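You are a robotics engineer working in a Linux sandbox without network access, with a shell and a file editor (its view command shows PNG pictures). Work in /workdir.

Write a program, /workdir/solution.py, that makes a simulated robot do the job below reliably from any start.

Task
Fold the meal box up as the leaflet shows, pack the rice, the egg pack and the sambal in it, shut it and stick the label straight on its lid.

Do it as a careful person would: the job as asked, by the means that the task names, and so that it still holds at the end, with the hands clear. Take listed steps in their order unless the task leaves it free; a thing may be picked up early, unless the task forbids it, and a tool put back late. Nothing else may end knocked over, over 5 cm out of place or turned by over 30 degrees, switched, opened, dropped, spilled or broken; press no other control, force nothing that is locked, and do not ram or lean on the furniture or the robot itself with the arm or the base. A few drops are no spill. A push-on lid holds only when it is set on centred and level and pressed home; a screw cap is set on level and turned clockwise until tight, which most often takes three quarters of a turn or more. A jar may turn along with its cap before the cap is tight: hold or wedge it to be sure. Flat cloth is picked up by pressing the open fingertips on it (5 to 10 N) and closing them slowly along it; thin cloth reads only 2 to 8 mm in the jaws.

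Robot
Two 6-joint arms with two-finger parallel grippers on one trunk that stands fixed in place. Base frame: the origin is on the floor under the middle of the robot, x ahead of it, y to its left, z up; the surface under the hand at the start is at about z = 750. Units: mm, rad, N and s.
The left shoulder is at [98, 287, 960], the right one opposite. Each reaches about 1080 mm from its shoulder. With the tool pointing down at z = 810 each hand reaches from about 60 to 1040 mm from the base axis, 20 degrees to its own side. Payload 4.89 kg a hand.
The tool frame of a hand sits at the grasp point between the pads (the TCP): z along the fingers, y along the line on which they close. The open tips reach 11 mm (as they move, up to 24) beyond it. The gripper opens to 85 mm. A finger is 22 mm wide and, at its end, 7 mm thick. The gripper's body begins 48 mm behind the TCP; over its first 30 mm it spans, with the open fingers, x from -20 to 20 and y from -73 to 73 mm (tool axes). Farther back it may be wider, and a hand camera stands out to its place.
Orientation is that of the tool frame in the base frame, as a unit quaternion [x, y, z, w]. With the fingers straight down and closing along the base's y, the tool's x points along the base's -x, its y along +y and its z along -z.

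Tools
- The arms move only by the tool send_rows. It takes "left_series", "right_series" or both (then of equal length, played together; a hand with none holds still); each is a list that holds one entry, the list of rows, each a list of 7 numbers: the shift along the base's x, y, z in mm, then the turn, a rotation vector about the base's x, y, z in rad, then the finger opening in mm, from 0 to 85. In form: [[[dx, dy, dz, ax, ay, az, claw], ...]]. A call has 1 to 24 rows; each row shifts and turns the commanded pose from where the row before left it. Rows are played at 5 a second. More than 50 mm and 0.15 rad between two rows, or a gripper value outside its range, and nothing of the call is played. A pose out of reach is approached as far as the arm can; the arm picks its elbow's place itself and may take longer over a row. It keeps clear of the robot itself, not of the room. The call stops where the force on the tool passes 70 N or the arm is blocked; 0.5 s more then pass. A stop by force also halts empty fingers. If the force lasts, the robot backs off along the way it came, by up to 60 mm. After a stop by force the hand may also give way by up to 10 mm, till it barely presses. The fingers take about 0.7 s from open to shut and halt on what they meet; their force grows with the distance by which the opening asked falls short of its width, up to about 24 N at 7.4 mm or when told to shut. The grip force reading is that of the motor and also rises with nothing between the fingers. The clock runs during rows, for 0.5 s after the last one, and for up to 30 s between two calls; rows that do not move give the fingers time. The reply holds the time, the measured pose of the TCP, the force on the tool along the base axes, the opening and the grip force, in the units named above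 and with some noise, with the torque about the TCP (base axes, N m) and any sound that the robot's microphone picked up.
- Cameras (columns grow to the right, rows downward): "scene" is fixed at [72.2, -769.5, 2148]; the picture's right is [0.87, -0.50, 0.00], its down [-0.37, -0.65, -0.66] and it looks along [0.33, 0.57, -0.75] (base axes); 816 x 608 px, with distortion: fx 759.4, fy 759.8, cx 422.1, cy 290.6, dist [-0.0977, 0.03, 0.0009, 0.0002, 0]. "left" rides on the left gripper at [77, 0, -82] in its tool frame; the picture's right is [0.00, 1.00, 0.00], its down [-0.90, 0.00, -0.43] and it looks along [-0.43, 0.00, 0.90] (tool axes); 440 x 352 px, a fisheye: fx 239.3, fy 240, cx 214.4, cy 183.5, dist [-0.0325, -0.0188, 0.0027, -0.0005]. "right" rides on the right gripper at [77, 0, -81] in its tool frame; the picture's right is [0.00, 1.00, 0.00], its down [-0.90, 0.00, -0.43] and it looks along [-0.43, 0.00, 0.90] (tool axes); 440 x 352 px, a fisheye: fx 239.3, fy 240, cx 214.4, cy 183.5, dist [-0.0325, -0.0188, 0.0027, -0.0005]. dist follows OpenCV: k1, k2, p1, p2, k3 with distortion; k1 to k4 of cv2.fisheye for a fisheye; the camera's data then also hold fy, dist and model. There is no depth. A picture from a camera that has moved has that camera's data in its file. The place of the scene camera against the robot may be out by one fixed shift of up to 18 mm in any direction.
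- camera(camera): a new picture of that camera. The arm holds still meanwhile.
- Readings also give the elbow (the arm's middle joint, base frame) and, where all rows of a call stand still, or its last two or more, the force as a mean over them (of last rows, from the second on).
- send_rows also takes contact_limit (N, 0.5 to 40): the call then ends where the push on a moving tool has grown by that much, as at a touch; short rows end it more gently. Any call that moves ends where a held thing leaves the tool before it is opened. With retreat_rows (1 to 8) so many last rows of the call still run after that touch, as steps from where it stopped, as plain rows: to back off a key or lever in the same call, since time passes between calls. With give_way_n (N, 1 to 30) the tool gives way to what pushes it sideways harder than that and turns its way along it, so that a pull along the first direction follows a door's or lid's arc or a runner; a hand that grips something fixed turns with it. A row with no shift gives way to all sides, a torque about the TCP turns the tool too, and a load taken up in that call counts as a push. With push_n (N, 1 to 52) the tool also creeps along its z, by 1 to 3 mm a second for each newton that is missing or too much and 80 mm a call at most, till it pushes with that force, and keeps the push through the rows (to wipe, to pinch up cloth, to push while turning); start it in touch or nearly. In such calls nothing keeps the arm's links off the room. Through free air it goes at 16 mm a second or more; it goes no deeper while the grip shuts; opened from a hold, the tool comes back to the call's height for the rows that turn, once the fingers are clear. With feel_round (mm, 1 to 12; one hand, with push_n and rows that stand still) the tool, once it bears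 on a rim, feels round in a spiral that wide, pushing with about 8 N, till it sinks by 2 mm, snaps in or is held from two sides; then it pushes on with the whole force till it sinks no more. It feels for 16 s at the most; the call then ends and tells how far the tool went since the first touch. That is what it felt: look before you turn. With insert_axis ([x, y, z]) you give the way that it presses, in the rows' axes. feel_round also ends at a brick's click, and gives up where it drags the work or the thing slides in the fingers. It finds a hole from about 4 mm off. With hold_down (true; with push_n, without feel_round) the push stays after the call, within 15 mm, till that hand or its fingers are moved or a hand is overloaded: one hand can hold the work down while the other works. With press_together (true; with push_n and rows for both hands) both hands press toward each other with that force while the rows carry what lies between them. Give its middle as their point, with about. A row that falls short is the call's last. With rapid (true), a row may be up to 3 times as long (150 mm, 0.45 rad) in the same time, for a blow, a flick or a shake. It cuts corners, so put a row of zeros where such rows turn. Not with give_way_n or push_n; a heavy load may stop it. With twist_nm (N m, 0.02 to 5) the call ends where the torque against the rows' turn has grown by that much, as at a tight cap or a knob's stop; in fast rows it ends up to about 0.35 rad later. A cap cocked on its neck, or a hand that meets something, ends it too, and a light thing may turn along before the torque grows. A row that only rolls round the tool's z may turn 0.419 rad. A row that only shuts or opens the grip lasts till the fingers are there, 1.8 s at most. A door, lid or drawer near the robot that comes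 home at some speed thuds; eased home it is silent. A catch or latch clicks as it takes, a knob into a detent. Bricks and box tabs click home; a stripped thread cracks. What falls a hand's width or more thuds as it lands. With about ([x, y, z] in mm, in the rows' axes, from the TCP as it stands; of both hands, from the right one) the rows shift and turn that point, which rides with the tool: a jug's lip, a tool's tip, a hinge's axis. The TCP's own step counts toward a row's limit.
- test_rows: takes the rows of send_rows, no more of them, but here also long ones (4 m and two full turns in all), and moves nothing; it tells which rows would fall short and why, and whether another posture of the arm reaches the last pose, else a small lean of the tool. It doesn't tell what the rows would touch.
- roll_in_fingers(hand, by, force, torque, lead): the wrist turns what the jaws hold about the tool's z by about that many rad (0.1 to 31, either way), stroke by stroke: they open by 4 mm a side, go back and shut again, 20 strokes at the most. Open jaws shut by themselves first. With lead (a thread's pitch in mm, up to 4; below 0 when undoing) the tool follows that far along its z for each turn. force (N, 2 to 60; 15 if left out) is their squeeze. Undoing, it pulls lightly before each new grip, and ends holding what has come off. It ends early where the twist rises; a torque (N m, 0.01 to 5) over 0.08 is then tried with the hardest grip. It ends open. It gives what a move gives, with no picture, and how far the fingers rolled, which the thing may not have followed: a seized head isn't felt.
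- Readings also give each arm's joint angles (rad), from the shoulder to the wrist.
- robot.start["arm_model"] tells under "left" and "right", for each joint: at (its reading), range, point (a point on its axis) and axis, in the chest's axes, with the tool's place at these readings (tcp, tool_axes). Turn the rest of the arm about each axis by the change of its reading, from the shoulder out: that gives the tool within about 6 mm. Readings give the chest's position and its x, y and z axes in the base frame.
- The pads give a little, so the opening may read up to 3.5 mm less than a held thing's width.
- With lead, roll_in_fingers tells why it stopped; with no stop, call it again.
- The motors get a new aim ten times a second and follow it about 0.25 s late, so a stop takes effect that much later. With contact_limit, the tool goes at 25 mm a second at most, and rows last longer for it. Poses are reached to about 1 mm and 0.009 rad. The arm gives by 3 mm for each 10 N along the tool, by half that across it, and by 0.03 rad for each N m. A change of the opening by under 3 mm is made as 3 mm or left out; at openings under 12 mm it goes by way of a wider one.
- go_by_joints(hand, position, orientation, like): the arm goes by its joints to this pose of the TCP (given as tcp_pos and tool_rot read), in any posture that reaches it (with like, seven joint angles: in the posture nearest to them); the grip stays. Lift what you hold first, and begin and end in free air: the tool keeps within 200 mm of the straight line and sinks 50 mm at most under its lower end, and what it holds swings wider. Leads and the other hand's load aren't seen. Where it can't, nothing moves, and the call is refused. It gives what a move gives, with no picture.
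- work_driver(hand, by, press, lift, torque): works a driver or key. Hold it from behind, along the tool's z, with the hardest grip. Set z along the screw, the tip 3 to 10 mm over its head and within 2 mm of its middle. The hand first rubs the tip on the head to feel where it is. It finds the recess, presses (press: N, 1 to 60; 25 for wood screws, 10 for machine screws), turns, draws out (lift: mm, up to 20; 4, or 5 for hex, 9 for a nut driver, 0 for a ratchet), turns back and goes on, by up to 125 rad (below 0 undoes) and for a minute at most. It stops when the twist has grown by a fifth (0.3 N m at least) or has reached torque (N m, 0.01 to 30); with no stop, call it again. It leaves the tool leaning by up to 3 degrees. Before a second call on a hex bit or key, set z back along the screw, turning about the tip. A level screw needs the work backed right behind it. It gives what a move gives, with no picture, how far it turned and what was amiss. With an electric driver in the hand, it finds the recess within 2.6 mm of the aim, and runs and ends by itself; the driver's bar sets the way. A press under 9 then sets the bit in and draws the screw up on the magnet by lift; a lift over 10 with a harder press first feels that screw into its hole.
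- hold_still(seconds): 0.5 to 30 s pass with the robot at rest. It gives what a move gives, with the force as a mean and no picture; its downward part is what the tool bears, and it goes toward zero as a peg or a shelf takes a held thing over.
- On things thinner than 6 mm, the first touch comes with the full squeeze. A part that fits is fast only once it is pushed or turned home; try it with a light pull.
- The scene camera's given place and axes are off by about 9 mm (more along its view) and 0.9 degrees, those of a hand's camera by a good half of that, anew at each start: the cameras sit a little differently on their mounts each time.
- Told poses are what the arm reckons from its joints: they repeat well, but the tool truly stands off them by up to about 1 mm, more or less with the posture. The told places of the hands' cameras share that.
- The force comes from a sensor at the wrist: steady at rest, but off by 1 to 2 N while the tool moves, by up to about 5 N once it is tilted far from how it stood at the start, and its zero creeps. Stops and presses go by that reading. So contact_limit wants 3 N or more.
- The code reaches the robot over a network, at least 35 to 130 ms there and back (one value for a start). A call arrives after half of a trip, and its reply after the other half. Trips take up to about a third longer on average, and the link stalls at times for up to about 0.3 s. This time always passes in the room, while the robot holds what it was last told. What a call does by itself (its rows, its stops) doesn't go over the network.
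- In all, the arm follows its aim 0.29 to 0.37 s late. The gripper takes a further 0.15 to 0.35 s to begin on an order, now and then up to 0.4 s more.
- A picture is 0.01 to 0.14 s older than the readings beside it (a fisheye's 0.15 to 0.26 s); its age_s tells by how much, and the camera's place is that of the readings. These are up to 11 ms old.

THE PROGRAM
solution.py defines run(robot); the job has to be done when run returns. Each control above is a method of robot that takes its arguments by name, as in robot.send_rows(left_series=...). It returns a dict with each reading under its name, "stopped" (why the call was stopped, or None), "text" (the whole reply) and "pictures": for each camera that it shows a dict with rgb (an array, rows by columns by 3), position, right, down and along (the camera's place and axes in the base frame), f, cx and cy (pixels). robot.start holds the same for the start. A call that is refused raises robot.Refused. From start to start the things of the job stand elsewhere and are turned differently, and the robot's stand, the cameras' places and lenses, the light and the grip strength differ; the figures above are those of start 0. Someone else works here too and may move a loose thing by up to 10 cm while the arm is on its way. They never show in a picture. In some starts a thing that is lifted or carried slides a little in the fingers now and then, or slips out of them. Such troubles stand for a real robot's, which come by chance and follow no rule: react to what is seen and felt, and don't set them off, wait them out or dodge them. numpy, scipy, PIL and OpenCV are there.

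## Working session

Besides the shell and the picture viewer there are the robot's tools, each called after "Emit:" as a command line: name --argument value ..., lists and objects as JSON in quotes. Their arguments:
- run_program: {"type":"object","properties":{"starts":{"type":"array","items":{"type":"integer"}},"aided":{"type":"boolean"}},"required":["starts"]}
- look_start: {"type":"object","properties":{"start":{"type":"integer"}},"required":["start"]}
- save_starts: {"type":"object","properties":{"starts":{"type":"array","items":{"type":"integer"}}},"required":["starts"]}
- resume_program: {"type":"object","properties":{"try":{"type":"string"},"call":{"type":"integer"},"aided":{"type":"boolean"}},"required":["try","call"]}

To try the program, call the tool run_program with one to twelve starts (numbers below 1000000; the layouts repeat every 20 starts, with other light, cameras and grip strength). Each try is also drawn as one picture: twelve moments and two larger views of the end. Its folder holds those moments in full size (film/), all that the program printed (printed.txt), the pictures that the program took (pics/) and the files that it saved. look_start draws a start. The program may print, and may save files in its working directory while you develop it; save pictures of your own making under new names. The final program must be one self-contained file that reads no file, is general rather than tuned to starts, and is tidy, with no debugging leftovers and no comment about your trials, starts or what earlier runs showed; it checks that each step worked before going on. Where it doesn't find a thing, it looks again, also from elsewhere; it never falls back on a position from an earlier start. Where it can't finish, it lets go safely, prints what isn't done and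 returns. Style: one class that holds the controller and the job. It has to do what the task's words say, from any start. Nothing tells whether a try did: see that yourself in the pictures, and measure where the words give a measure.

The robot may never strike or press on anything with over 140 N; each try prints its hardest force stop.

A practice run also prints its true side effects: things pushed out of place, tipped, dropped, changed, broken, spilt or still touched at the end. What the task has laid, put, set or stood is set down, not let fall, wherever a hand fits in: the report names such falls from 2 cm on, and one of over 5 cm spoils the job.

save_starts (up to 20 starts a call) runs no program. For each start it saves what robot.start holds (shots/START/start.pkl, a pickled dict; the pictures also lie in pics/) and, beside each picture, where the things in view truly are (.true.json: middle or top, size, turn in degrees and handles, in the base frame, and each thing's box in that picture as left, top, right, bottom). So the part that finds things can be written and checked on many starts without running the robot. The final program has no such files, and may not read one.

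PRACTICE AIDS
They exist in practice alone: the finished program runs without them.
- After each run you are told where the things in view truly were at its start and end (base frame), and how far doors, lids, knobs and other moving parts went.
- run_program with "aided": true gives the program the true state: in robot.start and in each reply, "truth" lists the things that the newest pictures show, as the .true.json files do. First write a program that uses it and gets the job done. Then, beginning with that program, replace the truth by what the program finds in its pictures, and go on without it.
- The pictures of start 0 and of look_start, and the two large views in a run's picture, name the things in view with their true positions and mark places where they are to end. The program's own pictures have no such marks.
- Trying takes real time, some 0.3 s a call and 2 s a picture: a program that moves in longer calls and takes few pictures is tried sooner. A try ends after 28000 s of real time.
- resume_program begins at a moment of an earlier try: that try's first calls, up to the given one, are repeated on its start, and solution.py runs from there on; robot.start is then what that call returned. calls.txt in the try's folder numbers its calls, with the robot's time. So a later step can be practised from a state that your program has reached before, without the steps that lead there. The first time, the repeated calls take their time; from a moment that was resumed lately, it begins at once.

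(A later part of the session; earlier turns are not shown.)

```bash
cd /workdir && ls -la && wc -l *.py && cat job.py
```

```text
total 388
drwxr-xr-x  8 agent agent  4096 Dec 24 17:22 .
drwxr-xr-x 22 root  root   4096 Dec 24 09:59 ..
drwxr-xr-x  2 agent agent  4096 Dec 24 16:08 __pycache__
-rw-r--r--  1 agent agent  2938 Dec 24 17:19 c1.py
-rw-r--r--  1 agent agent  1786 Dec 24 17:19 c2.py
-rw-r--r--  1 agent agent   918 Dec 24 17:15 c3.py
-rw-r--r--  1 agent agent  1722 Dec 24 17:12 c4.py
-rw-r--r--  1 agent agent  1195 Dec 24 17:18 c5.py
-rw-r--r--  1 agent agent  2498 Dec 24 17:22 c6.py
-rw-r--r--  1 agent agent  4769 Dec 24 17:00 dev.py
-rw-r--r--  1 agent agent   494 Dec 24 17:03 ds.py
-rw-r--r--  1 agent agent  2742 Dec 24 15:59 fake.py
-rw-r--r--  1 agent agent 37414 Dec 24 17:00 job.py
-rw-r--r--  1 agent agent 12899 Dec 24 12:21 job_022.py
-rw-r--r--  1 agent agent 19879 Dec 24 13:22 job_029.py
-rw-r--r--  1 agent agent 20981 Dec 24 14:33 job_040.py
-rw-r--r--  1 agent agent 20780 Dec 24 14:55 job_044.py
-rw-r--r--  1 agent agent 27248 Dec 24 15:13 job_046.py
-rw-r--r--  1 agent agent 30164 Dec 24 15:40 job_052.py
-rw-r--r--  1 agent agent 36300 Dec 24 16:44 job_054.py
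-rw-r--r--  1 agent agent   692 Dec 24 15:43 lab.py
-rw-r--r--  1 agent agent  4866 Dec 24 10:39 lib.py
-rw-r--r--  1 agent agent  7110 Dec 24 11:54 model.py
drwxr-xr-x  2 agent agent  4096 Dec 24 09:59 pics
-rw-r--r--  1 agent agent  1555 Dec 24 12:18 plan.py
drwxr-xr-x 73 agent agent  4096 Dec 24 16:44 runs
-rw-r--r--  1 agent agent 14690 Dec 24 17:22 see.py
drwxr-xr-x 22 agent agent  4096 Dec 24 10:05 shots
-rw-r--r--  1 agent agent   203 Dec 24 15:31 sol_steps.py
-rw-r--r--  1 agent agent   432 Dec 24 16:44 solution.py
drwxr-xr-x  3 agent agent  4096 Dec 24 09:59 start0
-rw-r--r--  1 agent agent  1175 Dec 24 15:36 steps.py
-rw-r--r--  1 agent agent  1324 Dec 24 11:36 t1.py
-rw-r--r--  1 agent agent  4018 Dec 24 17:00 t2.py
-rw-r--r--  1 agent agent   842 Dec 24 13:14 t3.py
-rw-r--r--  1 agent agent  1081 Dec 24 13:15 t4.py
-rw-r--r--  1 agent agent   844 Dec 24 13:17 t5.py
-rw-r--r--  1 agent agent   926 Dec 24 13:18 t6.py
-rw-r--r--  1 agent agent   638 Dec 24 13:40 t7.py
-rw-r--r--  1 agent agent  1204 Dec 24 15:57 t8.py
-rw-r--r--  1 agent agent   771 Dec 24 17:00 t9.py
-rw-r--r--  1 agent agent  2576 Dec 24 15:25 tools.py
-rw-r--r--  1 agent agent   543 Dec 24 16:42 tp.py
drwxr-xr-x  2 agent agent  4096 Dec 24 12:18 v
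    47 c1.py
    31 c2.py
    12 c3.py
    27 c4.py
    23 c5.py
    34 c6.py
    88 dev.py
    10 ds.py
    44 fake.py
   735 job.py
   285 job_022.py
   408 job_029.py
   423 job_040.py
   415 job_044.py
   532 job_046.py
   587 job_052.py
   715 job_054.py
    13 lab.py
    85 lib.py
   121 model.py
    22 plan.py
   268 see.py
     8 sol_steps.py
    13 solution.py
    24 steps.py
    23 t1.py
    70 t2.py
    12 t3.py
    25 t4.py
    13 t5.py
    21 t6.py
    16 t7.py
    23 t8.py
    13 t9.py
    53 tools.py
     8 tp.py
  5247 total
import re
from functools import partial

import numpy as np
from scipy.spatial.transform import Rotation as Rot

LEFT, RIGHT = 1, -1
HAND = {LEFT: 'left', RIGHT: 'right'}
DOWN = np.diag([-1.0, 1.0, -1.0])
CARD = 2.6
HALF_U, HALF_V, WALL = 60.4, 98.4, 73.0
PINCH, LAY, LABEL_V = 17.0, 36.0, -20.8
# width in the jaws, lean of the hand, place in the box (ahead, side)
FOOD = {'rice': (50, 18, 14, LEFT), 'egg pack': (48, 18, 19, RIGHT), 'sambal': (47, 0, -29, 0)}


def rot(axis, degrees):
    return Rot.from_euler(axis, degrees, degrees=True).as_matrix()


def sin(degrees):
    return np.sin(np.radians(degrees))


def cos(degrees):
    return np.cos(np.radians(degrees))


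def tool(turn=0.0, left=0.0, near=0.0):
    """Fingers down, turned about their own axis, the hand leaning to the left and toward the robot."""
    return rot('y', -near) @ rot('x', -left) @ rot('z', turn) @ DOWN


def tip_length(opening):
    """How far the fingertips reach beyond the TCP."""
    return 24 - 57 * (cos(6) - np.sqrt(1 - (opening / 114 - sin(6)) ** 2))


def chain(lengths, bends):
    """Reach and height of the lower free edge of a row of hinged panels."""
    a = np.cumsum(bends)
    return (np.dot(lengths, cos(a)) + CARD / 2 * sin(a[-1]),
            np.dot(lengths, sin(a)) + CARD / 2 * (1 - cos(a[-1])))


def beside(angle, length, height, lean):
    """Where the shut fingers' tip stands, out from a flap's hinge, when they touch its outside."""
    up = np.arange(0.0, 42)
    half = np.where(up < 7, 3.7 + np.sqrt(3.3 ** 2 - np.maximum(3.3 - up, 0) ** 2), 13)
    x = up * sin(lean) - half * cos(lean)
    z = height + up * cos(lean) + half * sin(lean)
    along = (z - CARD / 2 + CARD / 2 * cos(angle)) / sin(angle)
    face = along * cos(angle) + CARD / 2 * sin(angle)
    return np.max((face - x)[along <= length]), height


def outline(corners, spacing=15.0):
    """Points along a closed polygon."""
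    corners = np.array(corners, float)
    return np.vstack([np.linspace(a, b, int(np.linalg.norm(b - a) / spacing) + 1, endpoint=False)
                      for a, b in zip(corners, np.roll(corners, -1, 0))])


def mirrored(corners, side):
    return outline(np.array(corners) * [1, side])


def gap(points, poses, block):
    """Least distance from box-frame points to a rectangle (middle, turn, half sizes), for each pose x, y, turn of the box."""
    middle, turn, half = block
    z = np.exp(1j * np.radians(poses[:, 2:])) * (points @ [1, 1j]) + (poses[:, :2] - middle[:2]) @ [[1], [1j]]
    z = z * np.exp(-1j * np.radians(turn))
    x, y = np.abs(z.real) - half[0], np.abs(z.imag) - half[1]
    return (np.hypot(np.maximum(x, 0), np.maximum(y, 0)) + np.minimum(np.maximum(x, y), 0)).min(1)


def arm_span(side, tip, left, near, poses):
    """Distance from the shoulder to the wrist, with the fingertip at a point of the box, for each pose x, y, turn of the box."""
    fingers, turn = tool(0, left, near)[:, 2], np.exp(1j * np.radians(poses[:, 2] * side))
    wrist = np.array(tip) - 266 * fingers
    flat = poses[:, 0] + 1j * side * poses[:, 1] + turn * complex(*wrist[:2]) - complex(*SHOULDER)
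    ahead = np.sqrt(np.maximum(abs(flat) ** 2 - 134 ** 2, 1))
    lean = (turn * complex(*fingers[:2]) * (ahead - 134j) / flat).real
    return abs(ahead + 1j * (wrist[2] - 210) + 100 * (fingers[2] - 1j * lean) / np.hypot(lean, fingers[2]))


# Plan views in the box's frame (ahead, sideways) of what must stay clear of the other things.
BODY = [(-135, -150), (-135, 150), (95, 150), (95, -150)]
FLAT_SIDE = [(-62, 100), (-62, 251), (62, 251), (62, 100)]
EDGE_FINGER = [(-12, 250), (-12, 276), (12, 276), (12, 250)]
WING_FINGER = [(225, 105), (225, 135), (252, 141), (266, 118)]
WING_HAND = [(200, 90), (200, 135), (322, 165), (333, 135), (310, 90)]
EAR_HAND = [(118, 135), (150, 238), (116, 275), (60, 275), (-205, 208), (-130, 125)]
EAR_KNUCKLE = [(122, 135), (114, 258), (25, 256), (-118, 190), (-114, 135)]
SIDE_HAND = [(-24, 190), (-22, 338), (22, 338), (24, 190)]
EAR_POSES = [((105, 139, 14), 47, 0), ((25, 133, 40), 52, 0), ((-112, 142, 90), 26, 16), ((-106, 140, 45), 28, 19)]
HOLDER = [(-66, 205), (-66, 256), (66, 256), (66, 205)]
SHOULDER = (60, 420)
# working hand, its outline, the other hand's outline, and its poses (fingertip, lean sideways, lean toward the robot) nearest to the shoulder
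STAGES = {'right ears': (RIGHT, EAR_HAND, FLAT_SIDE, EAR_POSES), 'left ears': (LEFT, EAR_KNUCKLE, HOLDER, EAR_POSES),
          'left side': (LEFT, EDGE_FINGER, BODY, [((0, 255, 8), 22, 0)]), 'right side': (RIGHT, SIDE_HAND, BODY, [((0, 255, 8), 22, 0)]),
          'packing': (RIGHT, EDGE_FINGER, BODY, [((-80, 56, 110), 0, 54)])}


class Job:
    def __init__(self, robot):
        self.robot = robot
        self.state = robot.start
        self.aim = {s: self.pose(s) for s in HAND}
        self.grip = {s: float(np.clip(self.read(s, 'gripper_width'), 0, 85)) for s in HAND}
        self.origin = np.array([0.0, 0.0, 750.0])
        self.axes = np.eye(3)
        self.shape = {}

    # ---------------------------------------------------------------- moving
    def read(self, side, what):
        return np.array(self.state[HAND[side] + '_' + what], float)

    def pose(self, side):
        return self.read(side, 'tcp_pos'), Rot.from_quat(self.read(side, 'tool_rot')).as_matrix()

    def tip(self, side):
        p, r = self.pose(side)
        return self.axes.T @ (p + r[:, 2] * tip_length(self.grip[side]) - self.origin)

    def place(self):
        return np.array([*self.origin[:2], np.degrees(np.arctan2(self.axes[1, 0], self.axes[0, 0]))])

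    def at(self, point, orientation, opening=0.0, across=0.0):
        r = self.axes @ orientation
        return self.origin + self.axes @ np.array(point, float) - r @ [0, across, tip_length(opening)], r, opening

    def by(self, side, shift, opening=None):
        p, r = self.aim[side]
        return p + self.axes @ np.array(shift, float), r, self.grip[side] if opening is None else opening

    def send(self, rows, **options):
        self.state = self.robot.send_rows(**{HAND[s] + '_series': [r] for s, r in rows.items()}, **options)
        return self.state['stopped']

    def move(self, ways, step=48.0, turn=0.145, rest=0, carrying=False, **options):
        """Takes the hands through their lists of (position, orientation, opening); returns why it stopped short, if it did."""
        rows, poses = {}, {}
        for side, way in ways.items():
            (p0, r0), rows[side], poses[side] = self.aim[side], [], []
            if Rot.from_matrix(way[0][1] @ r0.T).magnitude() > 2.3:
                way = [((p0 + way[0][0]) / 2, DOWN, way[0][2])] + way
            for p, r, opening, *pace in way:
                d, w = p - p0, Rot.from_matrix(r @ r0.T).as_rotvec()
                n = int(max(1, np.ceil(np.linalg.norm(d) / (pace[0] if pace else step)), np.ceil(np.linalg.norm(w) / turn)))
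                rows[side] += [[*map(float, d / n), *map(float, w / n), float(opening)]] * n
                poses[side] += [(p0 + d * k / n, Rot.from_rotvec(w * k / n).as_matrix() @ r0, opening) for k in range(1, n + 1)]
                p0, r0 = p, r
        count = max(map(len, rows.values())) + rest
        for r in rows.values():
            r += [[0.0] * 6 + r[-1][6:]] * (count - len(r))
        for i in range(0, count, 24):
            stopped = self.send({s: r[i:i + 24] for s, r in rows.items()}, **options)
            if stopped:
                row = re.search(r'row (\d+)', self.state['text'])
                reached = i + int(row[1]) if row else i + 1
                for side in ways:
                    self.aim[side], self.grip[side] = self.pose(side), rows[side][reached - 1][6]
                if 'left the tool' not in stopped or carrying:
                    return stopped
                remaining = {s: p[min(reached, len(p)) - 1:] for s, p in poses.items()}
                return self.move(remaining, rest=rest, **options)
        for side, way in ways.items():
            self.aim[side], self.grip[side] = way[-1][:2], way[-1][2]

    def push(self, side, direction, force, rows=8, **options):
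        self.send({side: [[0.0] * 6 + [self.grip[side]]] * rows}, push_n=force,
                  insert_axis=[float(x) for x in self.axes @ direction], **options)
        self.aim[side] = self.pose(side)

    def withdraw(self, side, shift, opening=None, **options):
        self.move({side: [self.by(side, shift, opening)]}, rest=1, **options)
        self.aim[side] = self.pose(side)

    def hold(self, side, force):
        self.push(side, [0, 0, -1], force, hold_down=True)

    def wait(self, seconds):
        self.state = self.robot.hold_still(seconds=seconds)

    def note(self, text):
        pass

    # ---------------------------------------------------------------- folding
    def catch_edge(self, side, inward, force):
        """Lands the shut fingers beside a flat flap and presses them against its cut edge."""
        if self.move({side: [self.by(side, [0, 0, -7.5])]}, step=0.7, contact_limit=3):
            self.push(side, [0, 0, -1], 4, rows=5)
        else:
            self.move({side: [self.by(side, [0, 0, 3])]})
        self.note('landed')
        self.push(side, inward, force, rows=9)
        self.note('edge')

    def overlook(self, side):
        return self.at([-10, 240 * side, 230], tool(-90 * side, left=15 * side), 85)

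    def approach(self, hover):
        """Takes the hands to their places over the box, and follows if it has been moved meanwhile."""
        for _ in range(4):
            self.move(hover())
            if self.locate() < 6:
                return
        raise RuntimeError('the box does not stay in its place')

    def let_go(self, side):
        self.withdraw(side, [0, 0, 22], min(self.grip[side] + 4, 85) if self.grip[side] else 0)

    def hold_base(self, side, start, r):
        """One hand presses the base on the table while the other one comes down to its start."""
        lean = tool(-90 * side, left=30 * side)
        self.approach(lambda: {side: [self.at([-22, 70 * side, 110], lean, 30)], -side: [self.at(start + [0, 0, 110], r)]})
        self.move({side: [self.at([-22, 0, 10], lean, 30)]})
        self.hold(side, 32)
        self.note('base held')
        self.locate()

    def hold_flat_side(self, side, worker_way):
        r = tool(-90 * side, left=3 * side)
        self.move({side: [self.at([-25, 225 * side, 110], r, 80), self.at([0, 228 * side, 8], r, 80)], -side: worker_way})
        self.hold(side, 28)
        self.note('side held')
        self.locate()

    def behind_lid(self, side, angle, radius=176, s=120, lead=0.0):
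        lean = np.interp(angle, [30, 70], [10, 0])
        x, z = beside(angle, radius, radius * sin(angle) - np.interp(angle, [30, 90], [28, 22]) * (sin(angle) if angle > 90 else 1), lean)
        return self.at([HALF_U + x - lead, s * side, z], tool(-90 * side, left=side * np.interp(s, [114, 120], [0, 12]), near=-lean))

    def before_front(self, side, angle, lead=0.0):
        lean = np.interp(angle, [50, 120], [22, 5])
        x, z = beside(angle, WALL, WALL * sin(angle) - 16 * (sin(angle) if angle > 90 else 1), lean)
        return self.at([-HALF_U - x + lead, -50 * side, z], tool(-90 * side, near=lean))

    def shifted(self, pose, shift):
        return (pose[0] + self.axes @ np.array(shift, float), *pose[1:])

    def fold_back(self, side):
        normal = np.array([0.944, 0.33 * side, 0])
        edge = np.array([231.5, 120 * side, 0])
        r = tool(-70.7 * side)

        def arc(first, angles):
            x0, z0 = chain([WALL, 98], [first, 0])
            points = [chain([WALL, 98], [a, min(0.7 * (a - first), 13)]) for a in angles]
            return [self.by(side, [x - x0, 0, z - z0]) for x, z in points]

        start = edge + 13 * normal
        self.hold_base(-side, start, r)
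        self.move({side: [self.at(start + [0, 0, 3], r)]}, rest=1)
        self.catch_edge(side, -normal, 9)
        way = arc(0, (1, 2.5, 5, 8, 12, 16, 20, 25, 30, 35, 40, 44))
        self.move({side: way}, step=15, rest=5)
        self.note('back lift')
        start = edge + 17 * normal + [0, 0, 3]
< truncated lines 344-531 >
...slope) - 22, 22))
            return self.at([0, side * (HALF_V + s - lead), max(z, 5)], tool(0, left=22 * side))

        def roller(slope, lean, opening):
            return fingertip(175 + 51 * cos(slope) + 7 * sin(slope), 7 + 51 * sin(slope) - 7 * cos(slope), lean, opening, -1)

        def lifter(angle, radius, off, lean, opening):
            return fingertip(HALF_V + radius * cos(angle) + off * sin(angle), CARD / 2 + radius * sin(angle) - off * cos(angle), lean, opening, 1)

        def astride(z, near, opening):
            return self.at([0, side * (99.7 - max(opening, 9.5) / 2), z], tool(0, near=near), opening)

        self.move({side: [pusher(20, -12)]})
        way = [pusher(a) for a in (20, 28, 38, 50)]
        way += [roller(*p) for p in ((62, 22, 24), (72, 22, 24), (85, 25, 24), (100, 29, 30), (115, 35, 38), (130, 40, 46))]
        way += [lifter(0, 86, -3.5, 40, 50), lifter(0, 82, -1.9, 40, 50), lifter(0, 78.5, -1.9, 40, 50)]
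        self.move({side: way}, step=14)
        self.note('rolled over')
        way = [lifter(*p, 50) for p in ((3, 78, -1, 40), (7, 77.5, 0.5, 42), (12, 76.5, 2.5, 45), (20, 74, 4.6, 48), (32, 71, 4.6, 50),
                                        (45, 68, 4.6, 48), (60, 65, 4.6, 42), (74, 62, 4.6, 32), (86, 58, 4.6, 18), (88, 52, 4.6, 8))]
        self.move({side: way + [astride(45, 15, 48)]}, step=14)
        self.note('raised')
        self.let_go(-side)
        self.move({-side: [self.by(-side, [-10, -20 * side, 90]), self.by(-side, [-30, -150 * side, 140])]})
        self.note('holder gone')
        self.move({side: [astride(z, 15, opening) for z, opening in ((39, 42), (33, 36), (29, 31), (26, 26), (23, 21), (21, 16), (19, 12), (17, 8), (14, 8), (11, 8))]})
        self.note('down')
        self.push(side, [0, 0, -1], 52, rows=13)
        if 'click' not in self.state['text']:
            self.move({side: [self.by(side, [0, 0, -3.5])]}, step=0.7, rest=6)
        self.note('pressed')
        self.withdraw(side, [0, 0, 22], 50)
        self.note('opened')
        self.move({side: [self.by(side, [-10, 0, 80]), self.overlook(side)], -side: [self.overlook(-side)]})
        self.shape.update({f'{HAND[side]} {part}': 90 for part in ('outer', 'top', 'inner', 'front ear', 'back ear')}, front=89, back=89)
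        self.note('rolled')
        self.locate()

    # ---------------------------------------------------------------- packing
    def pack(self, name):
        width, near, u, side = FOOD[name]

        def holding(foot, axes, opening, back=0.0):
            r = axes @ tool(near=near)
            return foot + axes @ [0, 0, 7] - r[:, 2] * (tip_length(width) + back), r, opening

        foot, turn = self.find_food(name)
        turn = (turn + 100) % 180 - 100
        self.move({LEFT: [(foot + rot('z', turn) @ [0, 0, 190], rot('z', turn) @ tool(), 85)]})
        self.look()
        self.move({LEFT: [self.shifted(holding(foot, rot('z', turn), width + 18), [0, 0, 70])]})
        self.look()
        foot, turn = self.find_food(name)
        turn = (turn + 100) % 180 - 100
        grasp = holding(foot, rot('z', turn), width + 18)
        self.move({LEFT: [self.shifted(grasp, [0, 0, 35]), grasp]}, rest=1)
        self.note('at ' + name)
        self.move({LEFT: [self.by(LEFT, [0, 0, 0], 0)]}, rest=1)
        self.note('gripped')
        tilt = 22 * abs(side)
        v = side * (31 + width / 2 * cos(tilt)) if side else -11

        def inside(opening, back=0.0):
            foot = self.origin + self.axes @ [u, v, CARD + 1 + width / 2 * sin(tilt)]
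            return holding(foot, self.axes @ rot('x', tilt * side), opening, back)

        self.move({LEFT: [self.by(LEFT, [0, 0, 110]), self.shifted(inside(0), [-25 - u, 230 - v, 110])]}, carrying=True)
        self.locate()
        place = inside(0)
        self.move({LEFT: [self.shifted(place, [-25 - u, 90 - v, 110]), self.shifted(place, [-10, -12 * side, 100]),
                          self.shifted(place, [0, -10 * side, 15]), (*place, 8)]}, rest=1, carrying=True)
        self.note('placed')
        self.move({LEFT: [inside(width + 6)]}, rest=1)
        clear = inside(width + 6, 30)
        self.move({LEFT: [(*clear, 10), self.shifted(clear, [-20, 0, 95]), self.at([-40, 0, 190], tool(), 85)]})
        self.note('packed')
        self.locate()
        self.move({LEFT: [self.at([-50, 240, 190], tool(), 85)]})

    # ---------------------------------------------------------------- shutting
    def take_tuck(self, side):
        r = tool(-90 * side, near=-2)
        self.move({side: [self.at([50, 190 * side, 290], r, 85)]})
        self.approach(lambda: {side: [self.at([68, 0, 290], r, 85)], -side: [self.overlook(-side)]})
        self.move({side: [self.at([65, 0, 232], r, 85)]})
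        self.move({side: [self.by(side, [0, 0, 0], 0)]}, rest=1)
        self.hold(side, 8)
        self.note('tuck held')
        self.locate()

    def fold_wing(self, side):
        r = rot('z', 4 * side) @ tool(0, left=side * 60)

        def wing(angle, gap=0.0):
            along = np.array([-sin(angle), side * cos(angle), 0])
            out = np.array([cos(angle), side * sin(angle), 0])
            finger = max(-out @ r @ [x, y, -4] + 4 * np.hypot(*(out @ r)[::2]) for x in (-7, 7) for y in (-7, 7))
            finger = max(finger, *(-out @ r @ [x, y, -7] for x in (-11, 11) for y in (-13, 13)))
            return self.at([63, side * 86.9, 135] + np.interp(angle, [0, 90], [48, 42]) * along + (CARD / 2 + finger + gap) * out, r)

        self.take_tuck(-side)
        first = wing(0, 15)
        self.move({side: [self.shifted(first, [-60, 110 * side, 50]), self.shifted(first, [0, 60 * side, 20]), first]})
        self.move({side: [wing(a) for a in (0, 15, 30, 45, 60, 75, 90, 105, 120, 134, 144, 150)]}, step=14)
        self.note('wing')
        self.wait(3)
        last = wing(70)
        self.move({side: [wing(a) for a in (130, 110, 90)] + [last, self.shifted(last, [-20, 70 * side, 20])]}, step=30)
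        self.move({side: [self.overlook(side)]})
        self.shape[HAND[side] + ' wing'] = 86
        self.note('wing done')
        self.locate()

    def leave_tuck(self, side):
        self.move({side: [self.by(side, [0, 0, 3], 50)]}, rest=1)
        self.move({side: [self.by(side, [0, 0, 65]), self.by(side, [-10, 200 * side, 65]), self.overlook(side)]})

    def fold_tuck(self, side):
        """Turns the pinched tuck flap about its crease."""
        p, r = self.pose(side)
        crease = self.origin + self.axes @ [self.tip(side)[0], 0, 190]

        def turned(angle, back=0.0, opening=0):
            turn = self.axes @ rot('y', -angle) @ self.axes.T
            return crease + self.axes @ [angle / 8, 0, 0] + turn @ (p - crease - back * r[:, 2]), turn @ r, opening

        self.move({side: [turned(a) for a in range(8, 81, 8)]})
        self.note('tuck')
        self.wait(3)
        self.move({side: [turned(a) for a in (72, 64, 56, 48)]})
        self.move({side: [turned(48, 0, 40)]}, rest=1)
        self.move({side: [turned(48, 55, 40)]})
        self.shape['tuck'] = 46
        self.note('tuck done')
        self.locate()

    def shut_lid(self, side):
        def fingertip_on(lid, tuck, along_lid, along_tuck):
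            """Fingertip contacts on the outsides of the lid and the tuck flap, in the side view."""
            crease = np.array([HALF_U - 117.5 * sin(lid), 74.3 + 117.5 * cos(lid)])
            a = lid + tuck
            return (crease + along_lid * np.array([sin(lid), -cos(lid)]) + 4.6 * np.array([cos(lid), sin(lid)]),
                    crease + along_tuck * np.array([-sin(a), cos(a)]) + 4.6 * np.array([cos(a), sin(a)]))

        def jaws(point, near, opening, finger):
            r = tool(-90 * side, near=near)
            return self.at(np.array([point[0], 15 * side, point[1]]) + 3.3 * r[:, 2], r, opening, across=finger * side * (opening / 2 + 3.3))

        def astride(lid, tuck, along_lid, along_tuck):
            back, front = fingertip_on(lid, tuck, along_lid, along_tuck)
            d = back - front
            return jaws(back, np.degrees(np.arctan2(d[1], d[0])), np.hypot(*d) - 6.6, 1)

        r = tool(90 * side, left=-18 * side)
        self.move({-side: [self.at([0, -150 * side, 130], r, 40), self.at([0, -103 * side, 82], r, 40)],
                   side: [self.shifted(jaws(fingertip_on(0, 44, 0, 50)[1], 0, 50, -1), [0, 0, 25])]})
        self.hold(-side, 20)
        self.note('wall held')
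        self.locate()
        for way in ([jaws(fingertip_on(lid, tuck, 0, 49)[1], 0, 50, -1) for lid, tuck in ((0, 46), (4, 58), (7, 70), (7, 82))],
                    [jaws(fingertip_on(lid, tuck, 0, 47)[1], -5, 48, -1) for lid, tuck in ((6, 93), (4, 104))] + [astride(4, 116, 30, 45)],
                    [astride(a, 116, 30 + a / 7, 45 - a / 20) for a in range(10, 65, 6)],
                    [jaws(fingertip_on(lid, 0, at, 0)[0], near, 42, 1) for lid, at, near in ((67, 30, 20), (71, 24, 12), (77, 24, 5), (84, 25, 0), (90, 26, 0))]):
            self.move({side: way}, step=14)
            self.note('lid')
        self.push(side, [0, 0, -1], 10, rows=10)
        self.note('lid pressed')
        self.withdraw(side, [0, 0, 60])
        self.let_go(-side)
        self.move({s: [self.overlook(s)] for s in HAND})
        self.shape.update({'lid': 91, 'tuck': 90, 'left wing': 90, 'right wing': 90})
        self.note('lid shut')
        self.locate()

    # ---------------------------------------------------------------- labelling
    def peel_label(self):
        """Takes the label off the feeder by a corner; its front third bends up about a line 15 mm before its middle."""
        middle, turn = self.find_label()
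        axes = rot('z', turn)
        self.move({RIGHT: [(middle + axes @ [10, 0, 110], axes @ tool(), 85)]})
        self.look()
        self.move({RIGHT: [(middle + axes @ [0, -20, 70], axes @ tool(70, near=10), 85)]})
        self.look()
        middle, turn = self.find_label()
        axes = rot('z', turn)

        def pinch(angle, opening=0, shift=(0, 0, 0)):
            r = axes @ tool(90, near=90 - angle)
            return middle + axes @ np.add([-15.3, -35, 0], shift) - r[:, 2] * (PINCH + tip_length(0)), r, opening

        self.move({RIGHT: [pinch(62, 36, (-20, 0, 35))]})
        self.look()
        self.move({RIGHT: [pinch(62, 36, (-20, 0, -16)), (*pinch(62, 36, (-2.5, 0, -16)), 7), (*pinch(62, 36), 5)]}, rest=1)
        self.note('scooped')
        self.move({RIGHT: [pinch(62)]}, rest=2)
        self.note('pinched')
        self.move({RIGHT: [pinch(a) for a in range(66, 91, 6)]}, rest=1, carrying=True)
        self.note('turned')
        self.move({RIGHT: [pinch(90, shift=(3, 0, 15))]}, step=2, rest=1, carrying=True)
        self.note('peel')
        self.move({RIGHT: [pinch(90, shift=(20, 0, 100))]}, step=20, carrying=True)
        self.note('peeled')

    def lay_label(self):
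        top, v = 76.0, LABEL_V - 35

        def pinch(slope, opening=0, shift=(0, 0, 0)):
            hinge = np.array([46 - 61.3 * cos(slope), v, top + 61.3 * sin(slope)])
            r = tool(90, near=90 - LAY)
            p, r, _ = self.at(hinge + shift - PINCH * r[:, 2], r)
            return p, r, opening

        self.move({RIGHT: [pinch(LAY, shift=(0, -60, 60)), pinch(LAY, shift=(0, 0, 25))], LEFT: [self.at([10, 40, 190], tool(-90, left=15), 85)]}, rest=2, carrying=True)
        self.note('over lid')
        self.locate()
        self.move({RIGHT: [pinch(a) for a in (LAY, 30, 25, 20, 15, 10, 5, 1)]}, step=4, rest=1, carrying=True)
        self.note('laid')
        self.look()
        r = tool(-90, left=15)
        self.move({LEFT: [self.at([15, LABEL_V, top + 30], r, 24), self.at([15, LABEL_V, top + 3], r, 24)]})
        self.hold(LEFT, 8)
        self.move({RIGHT: [pinch(1, 8)]}, rest=2)
        self.move({RIGHT: [pinch(1, 8, (-25, 0, 10))]}, step=3)
        self.note('out')
        self.move({RIGHT: [self.by(RIGHT, [-12, 0, 25]), self.overlook(RIGHT)]})
        self.withdraw(LEFT, [0, 0, 15])
        for u in (30, 0, -30):
            for opening in (0, 60):
                self.move({LEFT: [self.by(LEFT, [0, 0, 8]), self.at([u, LABEL_V, top + 12], tool(), opening), self.at([u, LABEL_V, top + 2], tool(), opening)]})
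                self.push(LEFT, [0, 0, -1], 8, rows=6)
        self.move({LEFT: [self.by(LEFT, [0, 0, 40]), self.at([0, 0, 210], tool(), 85)]})
        self.note('labelled')
        self.locate()

    # ---------------------------------------------------------------- the job
    def survey(self):
        for side in HAND:
            self.move({-side: [self.at([0, -330 * side, 280], tool(60 * side), 85)]})
            for point, r in (([90, 20, 330], tool(-10 * side)), ([60, 70, 230], tool(-90 * side)),
                             ([30, 150, 130], tool(-75 * side, left=35 * side)), ([-20, 60, 130], tool(0, near=25))):
                self.move({side: [self.at(np.multiply(point, [1, side, 1]), r, 85)]}, rest=1)
                self.look()
        self.move({s: [self.overlook(s)] for s in HAND})

    def wing_trouble(self, side):
        """How far a hand lacks room or reach at its wing of the flat lid."""
        room = min(gap(mirrored(hand, side), self.place()[None], block)[0] for hand, block in ((WING_FINGER, self.board), (WING_HAND, self.feeder)))
        way = np.linalg.norm((self.origin + self.axes @ [290, 125 * side, 0])[:2] - np.multiply(SHOULDER, [1, side]))
        return 3 * max(8 - room, 0) + max(way - 800, 0) / 5

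    def turn_blank(self):
        """Pushes the left side flap toward the robot, which swings the lid away from the feeder."""
        start, r = np.array([76, 205, 0]), tool(-90)
        self.approach(lambda: {LEFT: [self.at(start + [0, 0, 110], r)]})
        self.move({LEFT: [self.at(start + [0, 0, 3], r)]}, rest=1)
        self.push(LEFT, [0, 0, -1], 3, rows=6)
        self.move({LEFT: [self.by(LEFT, [-75, 0, 0])]}, step=6, rest=1, push_n=3)
        self.note('blank pushed')
        self.aim[LEFT] = self.pose(LEFT)
        self.move({LEFT: [self.by(LEFT, [8, 0, 3]), self.by(LEFT, [10, 0, 80]), self.overlook(LEFT)]})
        self.locate()
        self.note('blank turned')

    def work(self):
        self.survey()
        for _ in range(3):
            if min(map(self.wing_trouble, HAND)) > 16:
                self.turn_blank()
        self.fold_back(min((RIGHT, LEFT), key=self.wing_trouble))
        self.make_room('right ears')
        self.fold_front(RIGHT)
        self.fold_ears(RIGHT)
        self.make_room('left ears')
        self.fold_ears(LEFT)
        self.stand_walls(LEFT)
        for side in HAND:
            self.make_room(HAND[side] + ' side')
            self.roll_side(side)
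        self.make_room('packing')
        for name in FOOD:
            self.pack(name)
        self.fold_wing(LEFT)
        self.leave_tuck(RIGHT)
        self.fold_wing(RIGHT)
        self.fold_tuck(LEFT)
        self.shut_lid(LEFT)
        self.peel_label()
        self.lay_label()
```

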